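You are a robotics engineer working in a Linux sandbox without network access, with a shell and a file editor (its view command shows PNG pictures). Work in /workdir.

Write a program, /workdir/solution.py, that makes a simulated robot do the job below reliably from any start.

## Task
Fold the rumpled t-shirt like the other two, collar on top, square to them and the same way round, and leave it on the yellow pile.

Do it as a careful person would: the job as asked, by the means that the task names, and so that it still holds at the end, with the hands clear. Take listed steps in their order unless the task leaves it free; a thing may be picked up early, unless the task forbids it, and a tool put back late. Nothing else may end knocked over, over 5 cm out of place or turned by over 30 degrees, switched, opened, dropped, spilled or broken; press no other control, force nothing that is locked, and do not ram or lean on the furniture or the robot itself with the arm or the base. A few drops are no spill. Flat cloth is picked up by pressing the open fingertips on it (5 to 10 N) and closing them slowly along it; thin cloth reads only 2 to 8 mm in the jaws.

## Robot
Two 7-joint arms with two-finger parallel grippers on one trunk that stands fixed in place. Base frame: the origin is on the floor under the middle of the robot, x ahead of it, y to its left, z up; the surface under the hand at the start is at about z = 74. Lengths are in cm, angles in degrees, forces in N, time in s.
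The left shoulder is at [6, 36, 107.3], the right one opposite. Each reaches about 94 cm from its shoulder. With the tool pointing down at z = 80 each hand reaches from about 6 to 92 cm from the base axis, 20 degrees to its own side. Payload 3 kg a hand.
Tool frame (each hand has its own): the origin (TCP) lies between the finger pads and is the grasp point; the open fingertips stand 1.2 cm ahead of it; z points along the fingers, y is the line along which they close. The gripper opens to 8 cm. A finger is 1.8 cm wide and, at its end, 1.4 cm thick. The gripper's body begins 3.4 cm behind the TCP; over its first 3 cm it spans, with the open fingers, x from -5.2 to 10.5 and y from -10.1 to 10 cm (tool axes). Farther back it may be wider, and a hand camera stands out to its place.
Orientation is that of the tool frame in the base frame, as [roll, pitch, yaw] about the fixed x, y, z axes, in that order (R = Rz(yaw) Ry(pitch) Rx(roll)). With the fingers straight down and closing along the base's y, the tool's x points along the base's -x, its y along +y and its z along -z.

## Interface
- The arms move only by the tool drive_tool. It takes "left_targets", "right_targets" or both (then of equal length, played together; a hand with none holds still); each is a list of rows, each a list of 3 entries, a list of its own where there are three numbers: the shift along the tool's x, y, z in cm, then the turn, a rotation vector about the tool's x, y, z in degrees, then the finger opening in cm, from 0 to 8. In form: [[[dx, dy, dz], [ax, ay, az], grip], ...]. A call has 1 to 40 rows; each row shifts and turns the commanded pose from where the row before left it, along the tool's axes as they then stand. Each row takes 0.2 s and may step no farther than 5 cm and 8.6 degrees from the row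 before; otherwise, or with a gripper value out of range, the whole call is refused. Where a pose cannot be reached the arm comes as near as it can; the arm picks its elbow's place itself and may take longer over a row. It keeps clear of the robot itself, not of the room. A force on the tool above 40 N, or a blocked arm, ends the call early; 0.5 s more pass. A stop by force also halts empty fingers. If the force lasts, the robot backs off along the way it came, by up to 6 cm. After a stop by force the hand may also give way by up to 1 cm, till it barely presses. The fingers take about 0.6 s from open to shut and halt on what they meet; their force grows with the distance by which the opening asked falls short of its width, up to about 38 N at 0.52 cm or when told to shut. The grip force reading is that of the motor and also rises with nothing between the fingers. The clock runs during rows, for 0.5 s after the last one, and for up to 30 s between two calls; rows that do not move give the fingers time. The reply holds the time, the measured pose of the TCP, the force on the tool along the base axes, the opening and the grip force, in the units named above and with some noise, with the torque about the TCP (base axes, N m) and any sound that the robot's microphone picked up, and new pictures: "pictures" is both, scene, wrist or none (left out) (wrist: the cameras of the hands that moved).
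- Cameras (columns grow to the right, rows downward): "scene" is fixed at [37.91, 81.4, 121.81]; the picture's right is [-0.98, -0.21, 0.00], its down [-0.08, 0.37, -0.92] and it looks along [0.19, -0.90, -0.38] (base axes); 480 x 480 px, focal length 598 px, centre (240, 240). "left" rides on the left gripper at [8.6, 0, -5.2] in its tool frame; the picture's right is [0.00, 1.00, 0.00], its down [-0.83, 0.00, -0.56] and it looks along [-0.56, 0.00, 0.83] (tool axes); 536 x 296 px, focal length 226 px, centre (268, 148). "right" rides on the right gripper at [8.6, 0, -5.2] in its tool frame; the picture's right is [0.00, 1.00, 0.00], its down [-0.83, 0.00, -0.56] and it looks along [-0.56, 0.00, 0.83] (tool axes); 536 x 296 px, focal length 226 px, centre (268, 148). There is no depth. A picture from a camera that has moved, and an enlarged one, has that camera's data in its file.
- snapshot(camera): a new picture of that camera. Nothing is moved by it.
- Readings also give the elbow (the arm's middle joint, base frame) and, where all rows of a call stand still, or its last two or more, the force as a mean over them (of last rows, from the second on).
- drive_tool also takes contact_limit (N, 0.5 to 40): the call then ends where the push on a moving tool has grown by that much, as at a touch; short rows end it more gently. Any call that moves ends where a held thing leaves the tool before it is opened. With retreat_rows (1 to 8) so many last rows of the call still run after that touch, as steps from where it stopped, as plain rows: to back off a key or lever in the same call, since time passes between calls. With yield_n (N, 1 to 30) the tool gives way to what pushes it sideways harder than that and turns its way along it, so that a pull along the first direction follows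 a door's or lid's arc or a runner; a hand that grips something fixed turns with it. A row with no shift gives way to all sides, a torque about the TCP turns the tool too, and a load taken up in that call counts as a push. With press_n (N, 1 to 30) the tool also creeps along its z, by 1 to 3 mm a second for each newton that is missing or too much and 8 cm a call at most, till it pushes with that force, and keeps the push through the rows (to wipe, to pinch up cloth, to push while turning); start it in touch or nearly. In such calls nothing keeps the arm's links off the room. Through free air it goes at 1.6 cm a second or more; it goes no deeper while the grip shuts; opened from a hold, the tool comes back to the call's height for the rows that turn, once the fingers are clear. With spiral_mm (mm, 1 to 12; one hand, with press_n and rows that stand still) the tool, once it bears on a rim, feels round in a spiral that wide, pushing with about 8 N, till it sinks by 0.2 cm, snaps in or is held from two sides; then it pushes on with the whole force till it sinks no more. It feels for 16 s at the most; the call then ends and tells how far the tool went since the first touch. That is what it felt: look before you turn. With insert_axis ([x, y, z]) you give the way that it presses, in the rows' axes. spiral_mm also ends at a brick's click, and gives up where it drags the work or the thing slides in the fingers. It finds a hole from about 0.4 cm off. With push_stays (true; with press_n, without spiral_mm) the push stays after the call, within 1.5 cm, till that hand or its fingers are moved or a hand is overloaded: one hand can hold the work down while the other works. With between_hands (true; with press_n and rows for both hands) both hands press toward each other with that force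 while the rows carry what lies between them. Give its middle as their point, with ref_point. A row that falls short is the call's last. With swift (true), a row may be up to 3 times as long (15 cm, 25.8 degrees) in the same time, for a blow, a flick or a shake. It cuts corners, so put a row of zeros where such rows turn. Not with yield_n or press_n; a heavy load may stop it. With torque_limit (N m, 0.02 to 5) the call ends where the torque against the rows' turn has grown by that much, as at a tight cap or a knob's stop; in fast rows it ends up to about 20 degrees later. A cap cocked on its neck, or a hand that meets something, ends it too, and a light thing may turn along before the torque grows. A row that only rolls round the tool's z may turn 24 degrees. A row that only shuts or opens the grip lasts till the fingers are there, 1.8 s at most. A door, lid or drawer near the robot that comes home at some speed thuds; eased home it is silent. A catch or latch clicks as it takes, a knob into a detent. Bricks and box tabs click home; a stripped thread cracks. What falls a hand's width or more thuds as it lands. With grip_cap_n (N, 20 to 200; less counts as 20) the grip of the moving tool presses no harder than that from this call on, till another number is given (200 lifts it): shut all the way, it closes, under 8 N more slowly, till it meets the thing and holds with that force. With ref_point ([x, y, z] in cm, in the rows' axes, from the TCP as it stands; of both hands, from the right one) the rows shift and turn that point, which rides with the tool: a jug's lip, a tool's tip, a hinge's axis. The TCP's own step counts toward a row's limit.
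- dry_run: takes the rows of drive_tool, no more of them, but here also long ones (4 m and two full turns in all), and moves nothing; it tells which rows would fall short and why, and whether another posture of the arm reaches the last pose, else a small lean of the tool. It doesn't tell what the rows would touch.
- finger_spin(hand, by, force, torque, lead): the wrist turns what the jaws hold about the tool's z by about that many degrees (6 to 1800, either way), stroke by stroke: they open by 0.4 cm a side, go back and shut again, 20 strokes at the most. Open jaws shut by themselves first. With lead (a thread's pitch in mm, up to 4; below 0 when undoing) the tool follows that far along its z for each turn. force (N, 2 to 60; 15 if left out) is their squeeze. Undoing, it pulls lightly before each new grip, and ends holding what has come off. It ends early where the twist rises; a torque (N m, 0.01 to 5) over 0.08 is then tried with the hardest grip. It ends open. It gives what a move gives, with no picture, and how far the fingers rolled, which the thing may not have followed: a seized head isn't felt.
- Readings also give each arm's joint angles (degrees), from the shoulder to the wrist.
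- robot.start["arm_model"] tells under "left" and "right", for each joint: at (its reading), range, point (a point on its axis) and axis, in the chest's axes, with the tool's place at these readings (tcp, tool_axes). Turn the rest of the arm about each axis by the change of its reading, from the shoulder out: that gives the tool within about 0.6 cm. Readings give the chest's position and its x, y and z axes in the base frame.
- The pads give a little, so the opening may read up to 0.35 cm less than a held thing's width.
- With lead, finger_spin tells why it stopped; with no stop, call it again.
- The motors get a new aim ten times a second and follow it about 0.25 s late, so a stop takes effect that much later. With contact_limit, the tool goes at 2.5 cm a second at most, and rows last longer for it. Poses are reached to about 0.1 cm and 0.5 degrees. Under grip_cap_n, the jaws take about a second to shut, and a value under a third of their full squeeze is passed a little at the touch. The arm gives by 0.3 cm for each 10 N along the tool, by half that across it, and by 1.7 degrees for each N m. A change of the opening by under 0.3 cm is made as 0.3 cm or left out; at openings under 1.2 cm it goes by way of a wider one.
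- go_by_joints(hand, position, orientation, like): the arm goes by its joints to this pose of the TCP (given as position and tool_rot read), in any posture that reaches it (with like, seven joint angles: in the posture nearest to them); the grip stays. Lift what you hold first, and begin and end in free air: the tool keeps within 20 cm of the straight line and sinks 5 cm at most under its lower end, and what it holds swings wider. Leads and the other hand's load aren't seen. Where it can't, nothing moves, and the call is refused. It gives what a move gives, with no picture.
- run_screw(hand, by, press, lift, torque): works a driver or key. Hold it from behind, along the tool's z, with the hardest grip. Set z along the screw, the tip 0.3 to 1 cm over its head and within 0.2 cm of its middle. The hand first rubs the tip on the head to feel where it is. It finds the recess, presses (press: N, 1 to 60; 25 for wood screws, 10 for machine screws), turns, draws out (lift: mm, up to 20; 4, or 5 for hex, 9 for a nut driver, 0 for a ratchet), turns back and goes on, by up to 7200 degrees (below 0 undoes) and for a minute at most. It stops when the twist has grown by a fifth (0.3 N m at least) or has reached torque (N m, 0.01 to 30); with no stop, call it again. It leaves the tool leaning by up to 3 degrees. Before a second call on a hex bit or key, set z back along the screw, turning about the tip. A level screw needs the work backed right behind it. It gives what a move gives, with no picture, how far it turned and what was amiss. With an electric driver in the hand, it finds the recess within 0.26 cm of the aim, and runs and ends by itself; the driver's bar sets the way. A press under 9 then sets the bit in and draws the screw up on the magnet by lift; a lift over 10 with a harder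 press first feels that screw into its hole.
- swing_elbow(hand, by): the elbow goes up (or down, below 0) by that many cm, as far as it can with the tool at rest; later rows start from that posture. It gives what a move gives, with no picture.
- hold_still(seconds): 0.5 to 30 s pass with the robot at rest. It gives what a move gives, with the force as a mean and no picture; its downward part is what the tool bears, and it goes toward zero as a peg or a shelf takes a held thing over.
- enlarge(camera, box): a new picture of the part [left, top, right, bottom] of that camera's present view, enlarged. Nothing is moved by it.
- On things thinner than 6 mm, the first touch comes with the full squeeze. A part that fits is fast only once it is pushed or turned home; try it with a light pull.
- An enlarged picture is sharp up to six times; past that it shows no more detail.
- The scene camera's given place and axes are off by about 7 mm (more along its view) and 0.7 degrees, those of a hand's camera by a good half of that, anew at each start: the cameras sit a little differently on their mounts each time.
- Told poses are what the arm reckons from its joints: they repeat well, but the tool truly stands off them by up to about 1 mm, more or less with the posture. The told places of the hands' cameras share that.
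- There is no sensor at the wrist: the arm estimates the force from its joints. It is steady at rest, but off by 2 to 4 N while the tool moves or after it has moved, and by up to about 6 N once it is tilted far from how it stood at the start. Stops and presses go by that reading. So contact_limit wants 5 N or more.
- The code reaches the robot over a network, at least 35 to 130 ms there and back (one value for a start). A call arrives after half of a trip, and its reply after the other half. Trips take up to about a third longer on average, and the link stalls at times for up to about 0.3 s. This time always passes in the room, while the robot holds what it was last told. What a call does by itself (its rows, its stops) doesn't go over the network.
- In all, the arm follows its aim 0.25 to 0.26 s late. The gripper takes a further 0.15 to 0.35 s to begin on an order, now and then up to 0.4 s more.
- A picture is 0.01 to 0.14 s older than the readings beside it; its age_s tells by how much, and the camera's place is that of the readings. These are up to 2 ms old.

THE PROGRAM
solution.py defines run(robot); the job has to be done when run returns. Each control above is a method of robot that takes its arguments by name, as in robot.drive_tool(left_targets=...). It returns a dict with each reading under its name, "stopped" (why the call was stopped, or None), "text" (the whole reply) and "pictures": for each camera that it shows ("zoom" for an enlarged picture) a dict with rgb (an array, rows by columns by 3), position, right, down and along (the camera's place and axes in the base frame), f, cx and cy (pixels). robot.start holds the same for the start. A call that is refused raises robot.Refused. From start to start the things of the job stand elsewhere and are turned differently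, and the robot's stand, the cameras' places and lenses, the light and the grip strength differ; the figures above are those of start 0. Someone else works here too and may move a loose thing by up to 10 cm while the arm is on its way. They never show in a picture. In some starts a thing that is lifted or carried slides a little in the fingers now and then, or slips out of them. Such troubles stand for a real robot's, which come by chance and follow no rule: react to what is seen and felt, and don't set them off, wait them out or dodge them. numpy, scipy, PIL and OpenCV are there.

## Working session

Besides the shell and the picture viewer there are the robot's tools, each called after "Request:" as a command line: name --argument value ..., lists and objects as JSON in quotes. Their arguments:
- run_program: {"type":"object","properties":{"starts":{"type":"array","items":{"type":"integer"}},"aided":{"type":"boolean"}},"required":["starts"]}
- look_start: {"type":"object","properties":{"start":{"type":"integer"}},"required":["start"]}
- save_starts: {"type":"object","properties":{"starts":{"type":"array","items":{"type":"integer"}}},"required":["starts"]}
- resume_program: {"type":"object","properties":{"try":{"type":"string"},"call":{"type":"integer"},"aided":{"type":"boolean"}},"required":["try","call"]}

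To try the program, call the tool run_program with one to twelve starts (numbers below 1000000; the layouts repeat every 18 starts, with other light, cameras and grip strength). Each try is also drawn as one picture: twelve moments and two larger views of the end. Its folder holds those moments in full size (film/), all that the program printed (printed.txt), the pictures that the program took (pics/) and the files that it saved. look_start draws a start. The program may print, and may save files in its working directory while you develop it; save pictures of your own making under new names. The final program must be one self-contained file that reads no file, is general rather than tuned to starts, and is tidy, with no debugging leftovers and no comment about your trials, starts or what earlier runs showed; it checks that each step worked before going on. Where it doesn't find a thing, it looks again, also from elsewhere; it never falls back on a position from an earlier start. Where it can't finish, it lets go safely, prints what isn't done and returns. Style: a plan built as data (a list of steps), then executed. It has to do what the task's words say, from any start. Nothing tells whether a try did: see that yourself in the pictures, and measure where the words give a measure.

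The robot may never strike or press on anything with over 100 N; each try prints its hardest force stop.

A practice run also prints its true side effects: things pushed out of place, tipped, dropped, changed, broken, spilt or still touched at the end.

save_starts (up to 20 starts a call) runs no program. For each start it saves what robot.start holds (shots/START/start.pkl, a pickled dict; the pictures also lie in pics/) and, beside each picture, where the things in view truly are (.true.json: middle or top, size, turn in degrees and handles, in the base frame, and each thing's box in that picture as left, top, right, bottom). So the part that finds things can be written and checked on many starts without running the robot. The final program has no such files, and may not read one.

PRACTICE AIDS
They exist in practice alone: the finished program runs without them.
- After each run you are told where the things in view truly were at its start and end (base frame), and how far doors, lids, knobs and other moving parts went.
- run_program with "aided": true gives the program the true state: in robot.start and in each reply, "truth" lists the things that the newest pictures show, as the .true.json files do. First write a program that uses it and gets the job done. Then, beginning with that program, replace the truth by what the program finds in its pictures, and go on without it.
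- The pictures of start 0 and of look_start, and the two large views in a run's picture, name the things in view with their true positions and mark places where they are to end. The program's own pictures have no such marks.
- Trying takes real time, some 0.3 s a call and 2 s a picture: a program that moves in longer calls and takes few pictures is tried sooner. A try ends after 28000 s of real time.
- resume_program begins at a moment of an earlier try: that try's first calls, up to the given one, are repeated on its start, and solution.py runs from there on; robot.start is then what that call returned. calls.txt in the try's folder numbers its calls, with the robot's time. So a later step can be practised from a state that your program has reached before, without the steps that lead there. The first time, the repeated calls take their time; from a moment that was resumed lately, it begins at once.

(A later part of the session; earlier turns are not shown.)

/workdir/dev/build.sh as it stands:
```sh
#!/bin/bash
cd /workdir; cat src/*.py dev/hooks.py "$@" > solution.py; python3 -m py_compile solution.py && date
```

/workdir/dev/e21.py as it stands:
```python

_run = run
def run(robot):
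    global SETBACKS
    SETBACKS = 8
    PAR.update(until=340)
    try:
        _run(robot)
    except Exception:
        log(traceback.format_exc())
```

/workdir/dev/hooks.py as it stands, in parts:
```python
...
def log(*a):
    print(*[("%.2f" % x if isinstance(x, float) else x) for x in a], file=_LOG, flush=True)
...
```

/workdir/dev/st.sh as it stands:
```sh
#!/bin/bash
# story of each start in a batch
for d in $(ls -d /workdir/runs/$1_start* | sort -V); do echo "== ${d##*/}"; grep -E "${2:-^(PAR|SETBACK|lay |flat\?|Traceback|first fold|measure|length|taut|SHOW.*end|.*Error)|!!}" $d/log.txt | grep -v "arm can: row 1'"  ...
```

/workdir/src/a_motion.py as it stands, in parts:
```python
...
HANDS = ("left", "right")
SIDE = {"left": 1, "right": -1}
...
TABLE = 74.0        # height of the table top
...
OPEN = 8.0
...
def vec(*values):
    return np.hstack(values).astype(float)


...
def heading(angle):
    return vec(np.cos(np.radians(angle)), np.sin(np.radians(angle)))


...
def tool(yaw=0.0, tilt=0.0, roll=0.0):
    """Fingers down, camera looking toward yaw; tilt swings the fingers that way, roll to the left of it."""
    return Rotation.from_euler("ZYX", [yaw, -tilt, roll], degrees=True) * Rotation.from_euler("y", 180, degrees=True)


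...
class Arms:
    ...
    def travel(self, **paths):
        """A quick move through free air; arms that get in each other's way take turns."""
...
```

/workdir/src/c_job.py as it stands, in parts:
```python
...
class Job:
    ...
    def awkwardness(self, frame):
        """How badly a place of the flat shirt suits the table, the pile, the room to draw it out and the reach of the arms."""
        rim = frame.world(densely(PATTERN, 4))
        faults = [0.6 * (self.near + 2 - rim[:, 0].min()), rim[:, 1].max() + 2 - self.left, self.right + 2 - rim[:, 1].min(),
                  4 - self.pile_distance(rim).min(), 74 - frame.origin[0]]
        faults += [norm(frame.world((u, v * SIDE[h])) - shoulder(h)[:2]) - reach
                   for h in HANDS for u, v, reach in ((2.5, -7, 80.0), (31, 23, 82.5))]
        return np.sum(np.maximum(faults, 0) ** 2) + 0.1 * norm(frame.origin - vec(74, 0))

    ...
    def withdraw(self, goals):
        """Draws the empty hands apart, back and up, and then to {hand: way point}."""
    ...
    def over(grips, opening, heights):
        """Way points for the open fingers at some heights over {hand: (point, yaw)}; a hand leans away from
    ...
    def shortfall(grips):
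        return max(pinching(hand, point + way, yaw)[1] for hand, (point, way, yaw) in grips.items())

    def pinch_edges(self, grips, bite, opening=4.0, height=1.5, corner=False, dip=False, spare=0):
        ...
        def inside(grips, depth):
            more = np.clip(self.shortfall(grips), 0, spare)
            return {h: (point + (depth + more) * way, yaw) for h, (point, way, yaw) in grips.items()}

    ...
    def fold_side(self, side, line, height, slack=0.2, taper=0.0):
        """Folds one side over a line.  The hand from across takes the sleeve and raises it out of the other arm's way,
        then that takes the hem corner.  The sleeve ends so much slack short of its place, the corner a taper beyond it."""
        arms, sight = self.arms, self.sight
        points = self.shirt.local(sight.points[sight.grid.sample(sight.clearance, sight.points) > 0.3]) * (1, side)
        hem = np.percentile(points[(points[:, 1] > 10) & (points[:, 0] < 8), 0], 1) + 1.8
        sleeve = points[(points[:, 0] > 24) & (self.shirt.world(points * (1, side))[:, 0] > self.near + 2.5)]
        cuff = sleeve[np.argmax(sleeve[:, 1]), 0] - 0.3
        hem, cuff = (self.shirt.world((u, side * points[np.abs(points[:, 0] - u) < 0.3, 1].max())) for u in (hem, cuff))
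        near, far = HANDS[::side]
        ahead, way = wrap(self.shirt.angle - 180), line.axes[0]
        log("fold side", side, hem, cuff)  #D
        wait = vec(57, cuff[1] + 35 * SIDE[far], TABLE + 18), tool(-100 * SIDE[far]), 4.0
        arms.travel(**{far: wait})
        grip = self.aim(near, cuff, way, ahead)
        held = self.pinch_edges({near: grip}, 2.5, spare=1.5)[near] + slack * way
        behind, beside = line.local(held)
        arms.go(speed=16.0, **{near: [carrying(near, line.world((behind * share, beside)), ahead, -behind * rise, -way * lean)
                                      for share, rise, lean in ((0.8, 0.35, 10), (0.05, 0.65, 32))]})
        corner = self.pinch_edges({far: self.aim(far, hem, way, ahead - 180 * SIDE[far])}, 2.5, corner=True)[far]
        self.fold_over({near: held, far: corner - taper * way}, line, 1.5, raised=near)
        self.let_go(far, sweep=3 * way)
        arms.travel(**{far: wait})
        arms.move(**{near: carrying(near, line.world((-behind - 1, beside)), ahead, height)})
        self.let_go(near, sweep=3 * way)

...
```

```bash
cd /workdir && python3 - <<'EOF'
p='src/c_job.py'; s=open(p).read()
def rep(a,b):
    global s
    assert s.count(a)==1,(s.count(a),a)
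    s=s.replace(a,b)
rep("(31, 23, 82.5)","(31, 23, 81.0)")
rep("2.5, spare=1.5)","2.5, spare=3.0)")
rep("more = np.clip(self.shortfall(grips), 0, spare)","more = np.clip(1.4 * self.shortfall(grips), 0, spare)")
open(p,'w').write(s)
EOF
for L in 3 14 6 8 7; do echo "== L$L"; python3 dev/mock.py $L 2>&1 | grep -E "survey|fetch|OVER|SETBACK|Could|sim time|lies folded|Error" | cut -c1-200; done; grep -n "def \|^class " dev/ghost.py | head; tail -30 runs/037_start125/log.txt | cut -c1-260
```

```text
== L3
survey 35.60 -97.10 9.50 [ 56.5 -65.6] 23.91 [22.1 18.5] [ 56.8 -27.5] bench [ 75.6 -15.2]
fetch 19.91 20.50 -0.57 29.45
fetch -0.50 0.00 -0.50 8.98
The shirt lies folded on the pile.
sim time 188
== L14
survey 25.20 -76.70 54.30 [ 48.  -18.6] 21.04 [22.2 18.6] [46.4 19.6] bench [72.2 16. ]
fetch -22.58 0.00 -22.58 13.59
The shirt lies folded on the pile.
sim time 189
== L6
survey 30.00 -76.70 53.50 [ 57.4 -18.3] -15.95 [22.3 18.4] [51.4 19.9] bench [73.  15.7]
fetch -7.46 0.00 -7.46 13.51
The shirt lies folded on the pile.
sim time 171
== L8
survey 40.40 -80.70 48.70 [ 63.2 -21.7] 10.12 [22.3 18.5] [61.3 16.6] bench [79.4 11.3]
fetch -6.21 0.00 -6.21 15.44
The shirt lies folded on the pile.
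sim time 191
== L7
survey 35.20 -70.70 58.70 [ 61.4 -20. ] 23.96 [22.2 18.5] [56.4 18.3] bench [77.2 12. ]
fetch -11.90 0.00 -11.90 14.02
The shirt lies folded on the pile.
sim time 171
3:def disc(c,r): return np.array([c+r*heading(a)*(1+.15*np.sin(a/20)) for a in range(0,360,15)])
4:def rect(f,u0,u1,w): return f.world([[u0,w],[u1,w],[u1,-w],[u0,-w]])
6:class Robot:
8:    def __init__(s):
10:    def reply(s,stopped=None,pics={}):
14:    def drive_tool(s,left_targets=None,right_targets=None,swift=False,contact_limit=None,**k):
30:    def hold_still(s,seconds): s.t+=seconds; return s.reply()
31:    def snapshot(s,camera):
35:        def at(z): return v.origin[:2]+rays[...,:2]*((z-v.origin[2])/np.minimum(rays[...,2:],-1e-3))
41:def wrapm(name,before=None,after=None):
   !! #115 ['right hand out of reach, approached as far as the arm can: row 1 (row 1: the arm would meet the other arm; short by 4.0 cm and 0.0 degrees)']
   !! #116 ['left hand out of reach, approached as far as the arm can: row 1 (row 1: the arm would meet the other arm; short by 4.0 cm and 5.0 degrees)']
   !! #117 ['right hand out of reach, approached as far as the arm can: row 1 (row 1: the arm would meet the other arm; short by 4.4 cm and 0.0 degrees)']
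SETBACK #117 OutOfReach('a move did not arrive: out of reach')
STEP lay it flat, face down #120 186.30
   TRUE #123 [[75.9, -7.7, 75.2], [51.5, -10.4, 75.1], [43.0, 21.6, 70.1], [84.5, 24.7, 75.1]] neck [63.9, 32.3, 74.2] open 0.89 top 76.90
SHOW #123 191.50
hem fill 0.99
print 0.00
shape hem [66.1 -8.6] 94 up False
lay [-1.  0.] {'left': array([  0.9, -11.1]), 'right': array([ 0.2, 12.8])} {'left': array([77.1, -6.9]), 'right': array([53.3, -9.3])} {'left': -176.00000000000003, 'right': 3.999999999999995} turn -84.37 to [40.9  4.1] 0
   !! #124 ['right hand out of reach, approached as far as the arm can: row 8 (row 8: the arm would meet the other arm; short by 1.2 cm and 0.0 degrees)']
   !! #125 ['left hand out of reach, approached as far as the arm can: row 1 (row 1: the arm would meet the other arm; short by 1.8 cm and 2.0 degrees)']
   !! #126 ['right hand out of reach, approached as far as the arm can: row 1 (row 1: the arm would meet the other arm; short by 3.2 cm and 0.0 degrees)']
   !! #127 ['left hand out of reach, approached as far as the arm can: row 1 (row 1: the arm would meet the other arm; short by 3.2 cm and 4.0 degrees)']
   !! #128 ['right hand out of reach, approached as far as the arm can: row 1 (row 1: the arm would meet the other arm; short by 4.4 cm and 0.0 degrees)']
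SETBACK #128 OutOfReach('a move did not arrive: out of reach')
STEP lay it flat, face down #131 201.90
   TRUE #134 [[75.9, -7.7, 75.2], [51.5, -10.4, 75.1], [43.0, 21.6, 70.1], [84.5, 24.7, 75.1]] neck [63.9, 32.3, 74.2] open 0.89 top 76.90
SHOW #134 207.10
hem fill 0.99
print 0.00
shape hem [66.  -8.6] 94 up False
lay [-1.  0.] {'left': array([  0.9, -11.1]), 'right': array([ 0.2, 12.8])} {'left': array([77.1, -6.9]), 'right': array([53.3, -9.3])} {'left': -176.00000000000003, 'right': 3.999999999999995} turn -84.38 to [40.9  4.1] 0
   !! #135 ['right hand out of reach, approached as far as the arm can: row 8 (row 8: the arm would meet the other arm; short by 1.2 cm and 0.0 degrees)']
   !! #136 ['left hand out of reach, approached as far as the arm can: row 1 (row 1: the arm would meet the other arm; short by 1.7 cm and 2.0 degrees)']
   !! #137 ['right hand out of reach, approached as far as the arm can: row 1 (row 1: the arm would meet the other arm; short by 3.9 cm and 0.0 degrees)']
   !! #138 ['left hand out of reach, approached as far as the arm can: row 1 (row 1: the arm would meet the other arm; short by 3.9 cm and 5.0 degrees)']
   !! #139 ['right hand out of reach, approached as far as the arm can: row 1 (row 1: the arm would meet the other arm; short by 4.4 cm and 0.0 degrees)']
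SETBACK #139 OutOfReach('a move did not arrive: out of reach')
```

```bash
cd /workdir && cat > dev/e22.py <<'EOF'

def run(robot):
    job = Job(robot); arms = job.arms
    job.free = (-20, 40); job.near = 40
    for near_hand, mid, turn, gap in (("right", (65.2, -8.1), -84.4, 24), ("right", (65, -8), -98, 24), ("right", (62, 5), -90, 28), ("left", (65, 8), 86, 24),
                           ("left", (66, -5), 100, 22), ("right", (66, 3), -100, 21), ("right", (64, 0), -65, 21), ("left", (64, 0), 55, 21), ("right", (64, 0), -50, 24)):
        try:
            job.withdraw({h: (vec(50, 30 * SIDE[h], TABLE + 40), tool(0, -16), OPEN) for h in HANDS})
            grips = {h: (vec(mid) + heading(turn + 90) * gap / 2 * SIDE[h], turn - 90 * SIDE[h]) for h in HANDS}
            log("TRY", mid, turn, gap)
            arms.travel(**job.over(grips, 4.0, vec(20, 12, 8)))
            log("ok", arms.state["left_joint angles"], arms.state["right_joint angles"])
        except Setback as s:
            log("fail", s)
EOF
dev/build.sh dev/e22.py
```

```text
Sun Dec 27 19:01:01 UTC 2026
```

Request:
run_program --starts '[125]' --aided true

```text
start 125: the program ran to its end; ended at 87 s after 29 calls; force stops 0; side effects: none; picture: runs/038_start125/film.png
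truly, at the start (base frame, cm): yellow pile top [67.6, -30.7, 78.0], turned -87.0 degrees; yellow t-shirt middle [76.8, 22.7, 76.2], its own corners (two of the hem, then the upper outer ends) [[82.1, 24.4, 74.3], [76.4, 22.1, 74.2], [74.3, 29.2, 74.1], [79.9, 10.7, 74.2]], the middle of its top edge [71.9, 19.7, 74.2], 22% lying open; yellow pile middle [67.2, -31.2, 77.1], turned -86.0 degrees; folded yellow t-shirt middle [68.4, -30.6, 75.0], turned -89.0 degrees
truly, at the end (base frame, cm): yellow pile top [67.6, -30.7, 78.0], turned -87.0 degrees; yellow t-shirt middle [76.8, 22.7, 76.2], its own corners (two of the hem, then the upper outer ends) [[82.1, 24.4, 74.3], [76.4, 22.1, 74.2], [74.3, 29.2, 74.1], [79.9, 10.7, 74.2]], the middle of its top edge [71.9, 19.7, 74.2], 22% lying open; yellow pile middle [67.2, -31.2, 77.1], turned -86.0 degrees; folded yellow t-shirt middle [68.4, -30.6, 75.0], turned -89.0 degrees
```

```bash
cd /workdir && cat runs/038_start125/log.txt | cut -c1-220
```

```text
TRY (65.2, -8.1) -84.40 24
ok [22.1, 66.6, 19.9, 54.8, -38.0, 50.4, -123.8] [19.7, 21.1, 6.7, 135.3, -37.5, 12.2, 56.2]
TRY (65, -8) -98 24
   !! #4 ['left hand out of reach, approached as far as the arm can: row 8 (row 8: the arm would meet the other arm; short by 0.6 cm and 2.0 degrees)']
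   !! #5 ['left hand out of reach, approached as far as the arm can: row 1 (row 1: the arm would meet the other arm; short by 3.8 cm and 8.0 degrees)']
   !! #7 ['left hand out of reach, approached as far as the arm can: row 5 (row 5: the arm would meet the other arm; short by 3.7 cm and 8.0 degrees)']
fail a move did not arrive: out of reach
   !! #8 ['left hand out of reach, approached as far as the arm can: row 1 (row 1: the arm would meet the other arm; short by 6.8 cm and 0.0 degrees)']
TRY (62, 5) -90 28
ok [16.3, 57.4, 11.7, 65.9, -11.6, 57.6, -151.0] [26.6, 27.1, 17.0, 124.1, -44.7, 24.5, 81.1]
TRY (65, 8) 86 24
ok [15.5, 21.3, 11.1, 135.0, -43.6, 13.7, 62.8] [21.7, 66.3, 20.5, 55.5, -38.1, 49.6, -125.3]
TRY (66, -5) 100 22
   !! #16 ['left hand out of reach, approached as far as the arm can: row 10 (row 10: the arm would meet the other arm; short by 2.0 cm and 2.0 degrees)']
ok [29.7, 35.0, 13.1, 109.2, -37.7, 32.1, 81.2] [5.1, 67.8, 37.5, 56.0, -37.6, 66.5, -151.7]
TRY (66, 3) -100 21
ok [2.2, 73.7, 50.9, 52.9, -51.5, 71.7, -146.8] [38.8, 32.5, 1.6, 112.6, -26.3, 28.0, 72.8]
TRY (64, 0) -65 21
ok [18.3, 52.8, 9.3, 74.0, -9.2, 53.9, -125.3] [34.5, 24.2, -1.8, 131.8, -7.8, 9.2, 15.3]
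TRY (64, 0) 55 21
ok [16.1, 27.1, 14.8, 121.2, -12.0, 33.0, 4.4] [17.3, 49.8, 9.1, 79.4, -9.1, 51.8, -115.9]
TRY (64, 0) -50 24
ok [7.2, 51.2, 21.0, 79.8, -20.6, 52.9, -106.5] [14.9, 25.6, 14.7, 124.0, -11.3, 31.9, -2.0]
```

```bash
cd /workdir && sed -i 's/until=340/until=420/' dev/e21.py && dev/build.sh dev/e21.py
```

```text
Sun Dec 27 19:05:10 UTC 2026
```

Request:
run_program --starts '[168,169,170,171,173,176,177,179,180,181,194,195]' --aided true

```text
start 168: the program ran to its end; ended at 236 s after 142 calls; force stops 0; side effects: none; picture: runs/039_start168/film.png
truly, at the start (base frame, cm): yellow pile top [58.0, -18.0, 78.0], turned -107.0 degrees; yellow t-shirt middle [73.0, 36.1, 76.2], its own corners (two of the hem, then the upper outer ends) [[78.3, 37.9, 74.3], [72.5, 35.5, 74.2], [70.3, 42.5, 74.1], [76.3, 24.2, 74.1]], the middle of its top edge [68.1, 33.0, 74.2], 22% lying open; yellow pile middle [57.4, -18.3, 77.1], turned -106.0 degrees; folded yellow t-shirt middle [58.4, -18.2, 75.0], turned -109.0 degrees
truly, at the end (base frame, cm): yellow pile top [58.0, -18.0, 78.0], turned -107.0 degrees; yellow t-shirt middle [54.9, -17.2, 79.6], its own corners (two of the hem, then the upper outer ends) [[63.6, -11.7, 78.3], [61.5, -23.7, 79.0], [58.8, -14.7, 79.7], [59.1, -19.0, 79.3]], the middle of its top edge [66.0, -22.2, 78.3], 30% lying open; yellow pile middle [57.4, -18.3, 77.1], turned -106.0 degrees; folded yellow t-shirt middle [58.4, -18.2, 75.0], turned -109.0 degrees
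The shirt lies folded on the pile.

start 169: the program ran to its end; ended at 549 s after 327 calls; force stops 0; side effects: none; picture: runs/039_start169/film.png
truly, at the start (base frame, cm): yellow pile top [61.6, -19.3, 78.0], turned -67.0 degrees; yellow t-shirt middle [74.5, 48.4, 76.2], its own corners (two of the hem, then the upper outer ends) [[79.4, 51.0, 74.3], [74.1, 47.8, 74.2], [70.9, 54.5, 74.1], [79.4, 37.1, 74.1]], the middle of its top edge [70.1, 44.7, 74.2], 22% lying open; yellow pile middle [61.3, -20.0, 77.1], turned -66.0 degrees; folded yellow t-shirt middle [62.1, -19.3, 75.0], turned -69.0 degrees
truly, at the end (base frame, cm): yellow pile top [61.6, -19.3, 78.0], turned -67.0 degrees; yellow t-shirt middle [60.6, -21.1, 79.9], its own corners (two of the hem, then the upper outer ends) [[64.8, -13.8, 79.1], [68.1, -24.0, 78.3], [63.7, -23.5, 80.0], [64.6, -14.0, 80.6]], the middle of its top edge [70.9, -17.5, 78.3], 29% lying open; yellow pile middle [61.3, -20.0, 77.1], turned -66.0 degrees; folded yellow t-shirt middle [62.1, -19.3, 75.0], turned -69.0 degrees
Could not check how it lies: the shirt does not lie square on the pile.
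The shirt lies folded on the pile.

start 170: the program ran to its end; ended at 367 s after 222 calls; force stops 0; side effects: none; picture: runs/039_start170/film.png
truly, at the start (base frame, cm): yellow pile top [63.7, -21.2, 78.0], turned -82.0 degrees; yellow t-shirt middle [78.3, 34.7, 76.2], its own corners (two of the hem, then the upper outer ends) [[82.3, 38.5, 74.3], [78.1, 34.0, 74.2], [73.2, 39.5, 74.1], [86.2, 25.3, 74.2]], the middle of its top edge [75.1, 29.9, 74.2], 22% lying open; yellow pile middle [63.2, -21.7, 77.1], turned -80.0 degrees; folded yellow t-shirt middle [64.3, -20.6, 75.0], turned -83.0 degrees
truly, at the end (base frame, cm): yellow pile top [63.7, -21.2, 78.0], turned -82.0 degrees; yellow t-shirt middle [60.9, -21.4, 79.8], its own corners (two of the hem, then the upper outer ends) [[68.6, -16.5, 78.9], [68.4, -24.0, 78.7], [65.2, -17.9, 81.4], [65.4, -20.7, 80.0]], the middle of its top edge [72.6, -19.2, 78.3], 28% lying open; yellow pile middle [63.2, -21.7, 77.1], turned -80.0 degrees; folded yellow t-shirt middle [64.3, -20.6, 75.0], turned -83.0 degrees
Could not fold it in half: the right hand does not hold the shirt.
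The shirt lies folded on the pile.

start 171: the program ran to its end; ended at 494 s after 298 calls; force stops 0; side effects: none; picture: runs/039_start171/film.png
truly, at the start (base frame, cm): yellow pile top [66.2, -30.8, 78.0], turned -87.0 degrees; yellow t-shirt middle [76.0, 33.2, 76.2], its own corners (two of the hem, then the upper outer ends) [[81.3, 34.8, 74.3], [75.5, 32.7, 74.2], [73.6, 39.8, 74.1], [78.7, 21.2, 74.2]], the middle of its top edge [70.9, 30.3, 74.2], 22% lying open; yellow pile middle [65.7, -31.3, 77.1], turned -85.0 degrees; folded yellow t-shirt middle [66.9, -30.6, 75.0], turned -88.0 degrees
truly, at the end (base frame, cm): yellow pile top [66.2, -30.8, 78.0], turned -87.0 degrees; yellow t-shirt middle [67.5, 6.0, 74.7], its own corners (two of the hem, then the upper outer ends) [[52.6, -10.4, 74.2], [46.2, 19.1, 74.7], [77.2, 31.3, 74.4], [76.4, -17.6, 74.1]], the middle of its top edge [69.1, 7.0, 74.2], 72% lying open; yellow pile middle [65.7, -31.3, 77.1], turned -85.0 degrees; folded yellow t-shirt middle [66.9, -30.6, 75.0], turned -88.0 degrees
Could not check the width: the sides are not folded straight.
Could not lay it flat, face down: the shirt offers no good hold.
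Could not lay it flat, face down: the shirt offers no good hold.
time

start 173: the program ran to its end; ended at 435 s after 252 calls; force stops 1, the hardest at 50 N; side effects: none; picture: runs/039_start173/film.png
truly, at the start (base frame, cm): yellow pile top [67.1, -28.3, 78.0], turned -70.0 degrees; yellow t-shirt middle [81.7, 33.7, 76.2], its own corners (two of the hem, then the upper outer ends) [[86.7, 36.1, 74.3], [81.3, 33.1, 74.2], [78.3, 39.8, 74.1], [86.3, 22.2, 74.1]], the middle of its top edge [77.2, 30.0, 74.2], 22% lying open; yellow pile middle [66.8, -28.9, 77.1], turned -68.0 degrees; folded yellow t-shirt middle [67.6, -28.1, 75.0], turned -71.0 degrees
truly, at the end (base frame, cm): yellow pile top [67.4, -31.8, 78.0], turned -74.0 degrees; yellow t-shirt middle [73.0, 10.3, 74.5], its own corners (two of the hem, then the upper outer ends) [[51.6, 25.4, 74.2], [51.6, -5.9, 74.2], [79.6, -11.3, 74.9], [83.5, 32.9, 75.1]], the middle of its top edge [78.4, 12.5, 75.0], 78% lying open; yellow pile middle [67.1, -32.4, 77.1], turned -72.0 degrees; folded yellow t-shirt middle [67.6, -28.6, 75.0], turned -72.0 degrees
Could not check how it lies: the shirt does not lie square on the pile.
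Could not lay it flat, face down: time.
time

start 176: the program ran to its end; ended at 421 s after 242 calls; force stops 0; side effects: none; picture: runs/039_start176/film.png
truly, at the start (base frame, cm): yellow pile top [48.3, -18.0, 78.0], turned -70.0 degrees; yellow t-shirt middle [64.1, 38.1, 76.2], its own corners (two of the hem, then the upper outer ends) [[68.9, 40.9, 74.3], [63.8, 37.5, 74.2], [60.2, 43.9, 74.1], [69.6, 27.1, 74.1]], the middle of its top edge [59.9, 34.2, 74.2], 22% lying open; yellow pile middle [48.0, -18.6, 77.1], turned -69.0 degrees; folded yellow t-shirt middle [48.8, -17.8, 75.0], turned -72.0 degrees
truly, at the end (base frame, cm): yellow pile top [48.3, -18.0, 78.0], turned -70.0 degrees; yellow t-shirt middle [57.2, 18.2, 75.0], its own corners (two of the hem, then the upper outer ends) [[62.8, 46.6, 74.3], [46.4, 25.5, 74.2], [62.9, -5.9, 75.0], [53.1, 17.0, 74.1]], the middle of its top edge [50.6, 4.2, 74.6], 42% lying open; yellow pile middle [48.0, -18.6, 77.1], turned -69.0 degrees; folded yellow t-shirt middle [48.8, -17.8, 75.0], turned -72.0 degrees
Could not check how it lies: the shirt does not lie square on the pile.
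Could not lay it flat, face down: the shirt offers no good hold.
time

start 177: the program ran to its end; ended at 564 s after 324 calls; force stops 0; side effects: smocks was pushed out of place; picture: runs/039_start177/film.png
truly, at the start (base frame, cm): yellow pile top [66.1, -33.2, 78.0], turned -99.0 degrees; yellow t-shirt middle [81.4, 20.5, 76.2], its own corners (two of the hem, then the upper outer ends) [[86.7, 22.1, 74.3], [80.9, 20.0, 74.2], [78.9, 27.1, 74.1], [84.2, 8.5, 74.1]], the middle of its top edge [76.3, 17.6, 74.2], 22% lying open; yellow pile middle [65.5, -33.6, 77.1], turned -98.0 degrees; folded yellow t-shirt middle [66.5, -34.0, 75.0], turned -100.0 degrees
truly, at the end (base frame, cm): yellow t-shirt middle [64.8, -21.9, 79.8], its own corners (two of the hem, then the upper outer ends) [[72.9, -16.7, 79.1], [70.4, -26.2, 78.7], [70.9, -21.7, 79.1], [66.6, -21.1, 78.6]], the middle of its top edge [77.4, -24.1, 78.3], 30% lying open; yellow pile middle [66.6, -22.4, 77.1], turned -95.0 degrees; folded yellow t-shirt middle [67.5, -23.2, 75.0], turned -96.0 degrees
Could not check how it lies: the shirt does not lie square on the pile.
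time

start 179: the program ran to its end; ended at 442 s after 247 calls; force stops 0; side effects: none; picture: runs/039_start179/film.png
truly, at the start (base frame, cm): yellow pile top [67.6, -30.7, 78.0], turned -87.0 degrees; yellow t-shirt middle [76.8, 22.7, 76.2], its own corners (two of the hem, then the upper outer ends) [[82.1, 24.4, 74.3], [76.4, 22.1, 74.2], [74.3, 29.2, 74.1], [79.9, 10.7, 74.2]], the middle of its top edge [71.9, 19.7, 74.2], 22% lying open; yellow pile middle [67.2, -31.2, 77.1], turned -86.0 degrees; folded yellow t-shirt middle [68.4, -30.6, 75.0], turned -89.0 degrees
truly, at the end (base frame, cm): yellow pile top [67.7, -30.7, 78.0], turned -85.0 degrees; yellow t-shirt middle [69.3, 7.3, 74.6], its own corners (two of the hem, then the upper outer ends) [[77.9, -17.4, 74.2], [58.7, 3.7, 75.5], [77.5, 33.7, 75.1], [50.5, -5.5, 74.4]], the middle of its top edge [58.8, 19.4, 74.2], 63% lying open; yellow pile middle [67.2, -31.2, 77.1], turned -84.0 degrees; folded yellow t-shirt middle [68.4, -31.1, 75.0], turned -85.0 degrees
Could not check how it lies: the shirt does not lie square on the pile.
time

start 180: the program ran to its end; ended at 313 s after 185 calls; force stops 0; side effects: none; picture: runs/039_start180/film.png
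truly, at the start (base frame, cm): yellow pile top [52.2, -29.4, 78.0], turned -122.0 degrees; yellow t-shirt middle [70.3, 33.3, 76.2], its own corners (two of the hem, then the upper outer ends) [[75.0, 36.3, 74.3], [69.9, 32.7, 74.2], [66.2, 39.0, 74.1], [76.2, 22.5, 74.2]], the middle of its top edge [66.2, 29.2, 74.2], 22% lying open; yellow pile middle [51.5, -29.6, 77.1], turned -121.0 degrees; folded yellow t-shirt middle [52.4, -29.3, 75.0], turned -123.0 degrees
truly, at the end (base frame, cm): yellow pile top [52.2, -29.4, 78.0], turned -122.0 degrees; yellow t-shirt middle [51.0, -29.4, 79.8], its own corners (two of the hem, then the upper outer ends) [[59.6, -29.7, 79.3], [51.4, -37.7, 78.9], [55.4, -33.4, 80.1], [57.9, -30.8, 80.3]], the middle of its top edge [61.1, -35.7, 78.3], 30% lying open; yellow pile middle [51.5, -29.6, 77.1], turned -121.0 degrees; folded yellow t-shirt middle [52.4, -29.3, 75.0], turned -123.0 degrees
The shirt lies folded on the pile.

start 181: the program ran to its end; ended at 280 s after 167 calls; force stops 0; side effects: none; picture: runs/039_start181/film.png
truly, at the start (base frame, cm): yellow pile top [55.3, -21.4, 78.0], turned -63.0 degrees; yellow t-shirt middle [68.4, 38.3, 76.2], its own corners (two of the hem, then the upper outer ends) [[72.7, 41.8, 74.3], [68.1, 37.6, 74.2], [63.6, 43.5, 74.1], [75.5, 28.2, 74.2]], the middle of its top edge [64.8, 33.7, 74.2], 22% lying open; yellow pile middle [55.1, -22.0, 77.1], turned -61.0 degrees; folded yellow t-shirt middle [55.7, -21.6, 75.0], turned -64.0 degrees
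truly, at the end (base frame, cm): yellow pile top [55.3, -21.4, 78.0], turned -62.0 degrees; yellow t-shirt middle [53.9, -23.8, 79.5], its own corners (two of the hem, then the upper outer ends) [[56.6, -13.7, 78.5], [63.5, -26.4, 79.1], [56.3, -18.8, 79.8], [56.4, -24.8, 78.8]], the middle of its top edge [64.5, -17.5, 78.3], 30% lying open; yellow pile middle [55.1, -22.0, 77.1], turned -61.0 degrees; folded yellow t-shirt middle [55.7, -21.6, 75.0], turned -64.0 degrees
The shirt lies folded on the pile.

start 194: the program ran to its end; ended at 538 s after 333 calls; force stops 0; side effects: none; picture: runs/039_start194/film.png
truly, at the start (base frame, cm): yellow pile top [48.3, -18.0, 78.0], turned -70.0 degrees; yellow t-shirt middle [64.1, 38.1, 76.2], its own corners (two of the hem, then the upper outer ends) [[68.9, 40.9, 74.3], [63.8, 37.5, 74.2], [60.2, 44.0, 74.1], [69.6, 27.1, 74.1]], the middle of its top edge [59.9, 34.2, 74.2], 22% lying open; yellow pile middle [48.0, -18.6, 77.1], turned -69.0 degrees; folded yellow t-shirt middle [48.8, -17.8, 75.0], turned -72.0 degrees
truly, at the end (base frame, cm): yellow pile top [48.3, -18.0, 78.0], turned -70.0 degrees; yellow t-shirt middle [46.6, -19.3, 79.9], its own corners (two of the hem, then the upper outer ends) [[54.3, -10.8, 78.9], [53.3, -23.6, 78.5], [48.5, -18.4, 79.9], [51.8, -17.8, 80.4]], the middle of its top edge [58.1, -16.5, 78.3], 29% lying open; yellow pile middle [48.0, -18.6, 77.1], turned -69.0 degrees; folded yellow t-shirt middle [48.8, -17.8, 75.0], turned -72.0 degrees
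Could not lay it flat, face down: the shirt offers no good hold.
Could not lay it flat, face down: the shirt offers no good hold.
Could not lay it flat, face down: the shirt offers no good hold.
The shirt lies folded on the pile.

start 195: the program ran to its end; ended at 548 s after 317 calls; force stops 1, the hardest at 58 N; side effects: smocks was pushed out of place; picture: runs/039_start195/film.png
truly, at the start (base frame, cm): yellow pile top [66.1, -33.2, 78.0], turned -99.0 degrees; yellow t-shirt middle [81.4, 20.5, 76.2], its own corners (two of the hem, then the upper outer ends) [[86.7, 22.1, 74.3], [80.9, 20.0, 74.2], [78.9, 27.1, 74.1], [84.2, 8.5, 74.1]], the middle of its top edge [76.3, 17.6, 74.2], 22% lying open; yellow pile middle [65.5, -33.6, 77.1], turned -98.0 degrees; folded yellow t-shirt middle [66.5, -34.0, 75.0], turned -100.0 degrees
truly, at the end (base frame, cm): yellow pile top [66.9, -24.6, 78.0], turned -96.0 degrees; yellow t-shirt middle [65.3, -24.9, 79.6], its own corners (two of the hem, then the upper outer ends) [[75.3, -20.9, 78.6], [73.5, -33.6, 78.8], [72.3, -25.3, 80.1], [67.2, -27.8, 78.6]], the middle of its top edge [76.0, -22.5, 78.3], 28% lying open; yellow pile middle [66.3, -25.0, 77.1], turned -95.0 degrees; folded yellow t-shirt middle [67.2, -26.0, 75.0], turned -97.0 degrees
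Could not lay it flat, face down: a move did not arrive: out of reach.
Could not lay it flat, face down: the shirt offers no good hold.
Could not check how it lies: the shirt does not lie square on the pile.
time
```

```bash
cd /workdir && W=210 dev/st.sh 039 '^(SETBACK|first fold|measure|SHOW.*(end|returned)|fetch|Traceback)|force'; cat dev/insp.py
```

```text
== 039_start168
first fold [ 0.1  0.2  0.3  0.2  0.2  0.2  0.1 -0.  -0.1 -0.  -0. ] other side -14.4
measure -3.3 [44.1 19.8] length 42.6 width 18.9 sides [-0.2 -0.5] [0.9 0.7]
measure -3.2 [21.6 19.9] length 21.1 width 19.5 sides [-0.2 -0.3] [0.4 0.1]
fetch -8.7 0.0 -8.7 13.3
SHOW #142 end faults [-0.9 -0.8 -2.7 -0.6 -1.6 -1.  -3.2 -0.7] [ 4.  -1.8] [4.4 0.2] 6.0
== 039_start169
first fold [-0.1  0.   0.2  0.3  0.3  0.2  0.3  0.3  0.2  0.2  0.1] other side -14.9
measure -4.1 [44.4 20.7] length 43.1 width 19.8 sides [-0.5 -0.3] [1.5 0.3]
measure -3.5 [22.6 20.6] length 21.9 width 20.0 sides [-0.1 -0.3] [0.3 0.5]
fetch -12.4 0.0 -12.4 14.7
SHOW #152 end faults [-1.7 -1.2 -2.9 -1.6 -0.4 -0.3 -2.6 -1.8] [ 5.2 -2.4] [4.6 0.2] 8.0
SETBACK #152 Undone('the shirt does not lie square on the pile')
first fold [-0.8 -0.8 -0.6 -0.5 -0.5 -0.5 -0.7 -0.7 -0.7 -0.9 -0.9] other side -15.5
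measure 0.0 [43. 20.] length 41.8 width 19.4 sides [ 0.  -1.4] [0.4 0.6]
measure -1.0 [21.2 19.8] length 20.8 width 19.4 sides [-0.2 -0.3] [0.3 0.1]
fetch -12.2 0.0 -12.2 16.6
SHOW #327 end faults [-1.7 -1.2 -2.4 -2.1 -0.9 -1.1 -1.8 -1.8] [6.1 0.8] [4.6 0.2] 7.2
== 039_start170
first fold [0.1 0.2 0.3 0.2 0.3 0.3 0.4 0.3 0.2 0.1 0.1] other side -15.4
measure 0.4 [40.  19.2] length 39.4 width 18.0 sides [-0.5 -0.3] [0.7 0.2]
SETBACK #179 Setback('the right hand does not hold the shirt')
measure 0.8 [39.5 19. ] length 38.9 width 18.4 sides [-0.2 -0.3] [1.5 0.2]
measure 1.6 [18.9 19.2] length 18.4 width 18.4 sides [-0.1 -0.3] [0.1 0.1]
fetch -6.9 0.0 -6.9 15.8
SHOW #222 end faults [-1.1 -0.6 -2.  -0.8 -2.6 -1.2 -3.1 -0.6] [4.9 0.9] [4.4 0.2] 7.0
== 039_start171
first fold [0.6 0.8 0.7 0.7 0.6 0.7 0.7 0.7 0.6 0.7 0.7] other side -15.8
measure -2.0 [41.1 29.2] length 40.3 width 21.7 sides [-0.1 -4.4] [0.5 7.3]
SETBACK #147 Undone('the sides are not folded straight')
SETBACK #185 Undone('the shirt offers no good hold')
SETBACK #243 Undone('the shirt offers no good hold')
== 039_start173
first fold [-0.4 -0.  -0.  -0.1 -0.1  0.1  0.  -0.  -0.   0.1  0.3] other side -14.7
measure 1.0 [36.1 19.6] length 35.0 width 18.6 sides [-0.4 -0.3] [1.1 0.3]
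measure 0.0 [13.2 19.8] length 13.2 width 19.0 sides [-0.2  0. ] [0.  0.4]
fetch -2.6 0.0 -2.6 16.8
SHOW #167 end faults [-0.9 -0.8 -2.  -1.1 -0.6 -1.1 -1.5 -0.7] [3.5 0.2] [4.6 0. ] 5.7
SETBACK #167 Undone('the shirt does not lie square on the pile')
   !! #221 ['row 11 (right hand): the force on the tool passed its limit at 50 N (the readings are from after the stop)']
SETBACK #249 Undone('time')
== 039_start176
first fold [0.5 1.1 1.5 1.7 1.7 1.6 1.4 1.3 1.2 1.  1. ] other side -15.5
measure 3.7 [44.3 18.6] length 43.0 width 18.1 sides [-0.3 -0.4] [2.  0.2]
measure 5.0 [22.3 19.5] length 21.5 width 18.7 sides [-0.7 -0.3] [0.3 0.1]
fetch -23.0 0.0 -23.0 11.4
SHOW #192 end faults [-0.3 -0.4 -1.9  0.1 -1.6 -0.5 -3.2  0.2] [1.6 4.2] [4.4 0.2] 5.5
SETBACK #192 Undone('the shirt does not lie square on the pile')
SETBACK #234 Undone('the shirt offers no good hold')
== 039_start177
first fold [-1.1 -0.9 -0.8 -0.4 -0.2 -0.   0.1  0.1  0.3  0.4  0.4] other side -15.5
measure -1.1 [39.7 19.3] length 38.5 width 18.7 sides [-0.2 -0.5] [0.8 0.4]
measure -4.6 [17.5 19.9] length 16.9 width 19.0 sides [-0.1 -0.3] [0.2 0.6]
fetch 5.7 11.0 0.1 19.7
fetch -1.3 0 -1.3 7.4
SHOW #150 end faults [ 0.2 -0.  -1.8 -0.1 -1.7 -1.  -2.7 -0.2] [ 3.1 -1. ] [4.6 0.2] 6.0
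SETBACK #150 Undone('the shirt does not lie square on the pile')
first fold [-0.2  0.1  0.4  0.4  0.4  0.4  0.4  0.5  0.6  0.7  0.9] other side -15.2
measure 0.0 [37.6 19. ] length 37.0 width 18.6 sides [-0.2 -0.8] [0.4 0.2]
measure 0.0 [16.2 19.2] length 16.2 width 18.8 sides [-0.2  0. ] [0.2 0.2]
fetch 4.8 8.5 0.4 17.0
fetch -0.8 0 -0.8 7.5
== 039_start179
first fold [ 0.2  0.2  0.1  0.2  0.2  0.1 -0.  -0.1 -0.1 -0.2 -0.1] other side -16.0
measure 1.1 [39.2 19.1] length 38.2 width 18.3 sides [-0.3 -0.3] [0.7 0.2]
measure 0.0 [17.6 19.2] length 17.4 width 18.6 sides [-0.2 -0.2] [0.  0.4]
fetch 3.5 6.5 -0.8 17.1
fetch -1.9 0.0 -1.9 10.5
SHOW #171 end faults [-1.  -0.7 -2.  -1.3 -2.1 -1.1 -2.6 -1.3] [4.9 2.6] [4.6 0.2] 7.2
SETBACK #171 Undone('the shirt does not lie square on the pile')
== 039_start180
first fold [0.5 0.5 0.5 0.5 0.5 0.5 0.5 0.5 0.5 0.7 0.8] other side -15.5
measure 1.2 [44.5 20.3] length 42.5 width 19.8 sides [-0.1 -0.9] [0.1 0.3]
measure 3.7 [23.4 19.8] length 22.3 width 19.4 sides [-0.2 -0.1] [0.2 0.1]
fetch -0.9 0.0 -0.9 19.0
SHOW #185 end faults [-1.7 -0.9 -2.9 -1.9 -1.2 -0.9 -2.4 -2.6] [ 6.5 -0.3] [4.4 0.2] 7.0
== 039_start181
first fold [-0.2  0.1  0.2  0.2  0.3  0.3  0.2  0.1  0.1  0.1  0.1] other side -14.6
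measure 4.2 [44.2 19.8] length 42.5 width 19.2 sides [-0.3 -0.3] [0.9 0.3]
measure 1.5 [22.2 19.9] length 21.3 width 19.1 sides [-0.4 -0.2] [0.2 0.3]
fetch -16.7 0.0 -16.7 13.3
SHOW #167 end faults [-1.7 -1.2 -2.  -1.4 -0.6 -0.9 -1.  -1.4] [ 4.4 -0.3] [4.6 0.2] 7.5
== 039_start194
SETBACK #36 Undone('the shirt offers no good hold')
SETBACK #75 Undone('the shirt offers no good hold')
SETBACK #145 Undone('the shirt offers no good hold')
first fold [-0.3 -0.2 -0.1 -0.1 -0.  -0.1 -0.4 -0.3 -0.3 -0.4 -0.3] other side -15.6
measure 2.9 [44.2 19.5] length 42.6 width 18.9 sides [-0.3 -1. ] [0.4 0.3]
measure 3.8 [22.1 19.1] length 21.3 width 18.7 sides [-0.1 -0.2] [0.2 0.3]
fetch -23.4 0.0 -23.4 13.1
SHOW #333 end faults [-1.4 -1.1 -1.9 -2.2 -0.9 -0.7 -1.8 -1.9] [ 5.3 -0.7] [4.4 0.2] 7.0
== 039_start195
SETBACK #87 Setback('a move did not arrive: out of reach')
SETBACK #96 Undone('the shirt offers no good hold')
   !! #153 ['row 11 (right hand): the force on the tool passed its limit at 58 N (the readings are from after the stop)']
first fold [0.6 0.6 0.5 0.6 0.4 0.5 0.4 0.2 0.3 0.3 0.2] other side -15.6
measure 3.1 [39.9 17.5] length 38.9 width 17.2 sides [-0.1 -0.1] [0.1 0.1]
measure 0.0 [17.2 18.4] length 17.0 width 18.4 sides [ 0.  -0.4] [0.2 0. ]
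fetch 7.2 8.5 2.7 17.4
fetch 1.8 0.5 1.5 9.0
SHOW #314 end faults [-0.8  0.1 -2.3 -1.4 -0.6 -0.9 -1.2 -1.6] [5.2 3.6] [4.6 0.2] 6.2
SETBACK #314 Undone('the shirt does not lie square on the pile')
# insp.py RUNS : the two inspection pictures of every stacking, with the side profiles
exec(open('/workdir/dev/load.py').read()); QUIET[0]=1; ims=[]
for run in sys.argv[1:]:
  for d in sorted(glob.glob(f'/workdir/runs/{run}_*'),key=lambda d:int(d.split('start')[1])):
    r=os.path.basename(d); L=open(d+'/log.txt').read()
    for m in re.finditer(r'STEP check how it lies.*?PILE #(\d+).*?PILE #(\d+)',L,re.S):
        pl=re.findall(r'^pile \[(.*?)\] (\S+) \[(.*?)\]',L[:m.start()],re.M)[-1]; pile=Frame([float(x) for x in pl[0].split()],float(pl[1])); size=vec([float(x) for x in pl[2].split()])
        j=mkjob(r); txt=''; halves=[]
        for side,n in zip((1,-1),m.groups()):
            p=P(r,int(n)); view=View(p); grid,_,cloth,_=j.table_view(view,PILE_TOP+2,.15,pile.origin,28)
            pts=min([grid.xy[b] for b in grid.blobs(cloth,150)],key=lambda q:norm(q.mean(0)-pile.origin))
            u,v=(pile.local(pts)*(1,side)).T
            fl=np.array([v[np.abs(u-a)<.5].max(initial=0) for a in np.arange(-10,10.1)])-size[1]/2
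            en=np.array([-u[np.abs(v-a)<.5].min(initial=0) for a in np.arange(0,8.1)])-size[0]/2
            txt+=' | side max %.1f med %.1f end max %.1f med %.1f'%(fl.max(),np.median(fl),en.max(),np.median(en))
            G=Grid((-15,-14),(16,14),.1); im=np.clip(view.rectify(pile.world(G.xy),TABLE+PILE_TOP+2)[0],0,255).astype(np.uint8)
            dots(im,G,densely(corners(size),.7),(0,0,255)); halves.append(im)
        t=tshirt(p)
        print(r,txt,'neck',pile.local(t['neck'][:2]) if t else '')
        ims.append(label(up(np.hstack([halves[1],halves[0]])),r[1:]+' top %.1f'%(t['top_z']-78.2 if t else 0)))
tile(ims,3)
```

```bash
cd /workdir && python3 dev/insp.py 039 | cut -c1-200
```

```text
039_start168  | side max 1.3 med 0.8 end max 1.8 med 1.4 | side max 0.6 med 0.3 end max 1.6 med 1.0 neck [10.1 -1.7]
039_start169  | side max 0.6 med 0.5 end max 0.6 med 0.3 | side max 1.8 med 0.8 end max 0.5 med 0.4 neck [10.5 -2.4]
039_start169  | side max 0.6 med 0.5 end max 0.2 med 0.1 | side max 1.2 med 1.0 end max 0.5 med 0.4 neck [ 9.6 -1.4]
039_start170  | side max 1.1 med 0.5 end max 1.5 med 0.9 | side max -0.4 med -0.6 end max 1.7 med 1.2 neck [10.   0.7]
039_start173  | side max 1.3 med 0.8 end max 1.2 med 0.8 | side max 1.5 med 1.3 end max 1.5 med 1.4 neck [10.3  0.2]
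039_start176  | side max 1.9 med 1.0 end max 2.4 med 2.4 | side max 0.5 med -0.3 end max 2.6 med 1.7 neck [7.7 3.5]
039_start177  | side max 2.4 med 1.0 end max 2.2 med 2.0 | side max 0.5 med 0.2 end max 2.1 med 1.7 neck [ 9.  -1.6]
039_start179  | side max 1.2 med 0.6 end max 1.0 med 0.8 | side max 0.0 med -0.1 end max 1.0 med 0.9 neck [10.6  1.7]
039_start180  | side max 0.5 med 0.1 end max 0.4 med 0.2 | side max 1.0 med 0.6 end max -0.2 med -0.4 neck [10.5 -1.1]
039_start181  | side max 0.5 med 0.4 end max 1.0 med 0.7 | side max 1.6 med 1.2 end max 0.9 med 0.6 neck [10.3 -0.1]
039_start194  | side max 0.7 med 0.5 end max 0.1 med -0.1 | side max 1.3 med 0.7 end max 0.4 med 0.4 neck [10.5 -2.1]
039_start195  | side max 1.4 med 0.1 end max 0.9 med 0.7 | side max 1.6 med 1.2 end max 0.7 med 0.6 neck [9.  3.6]
```

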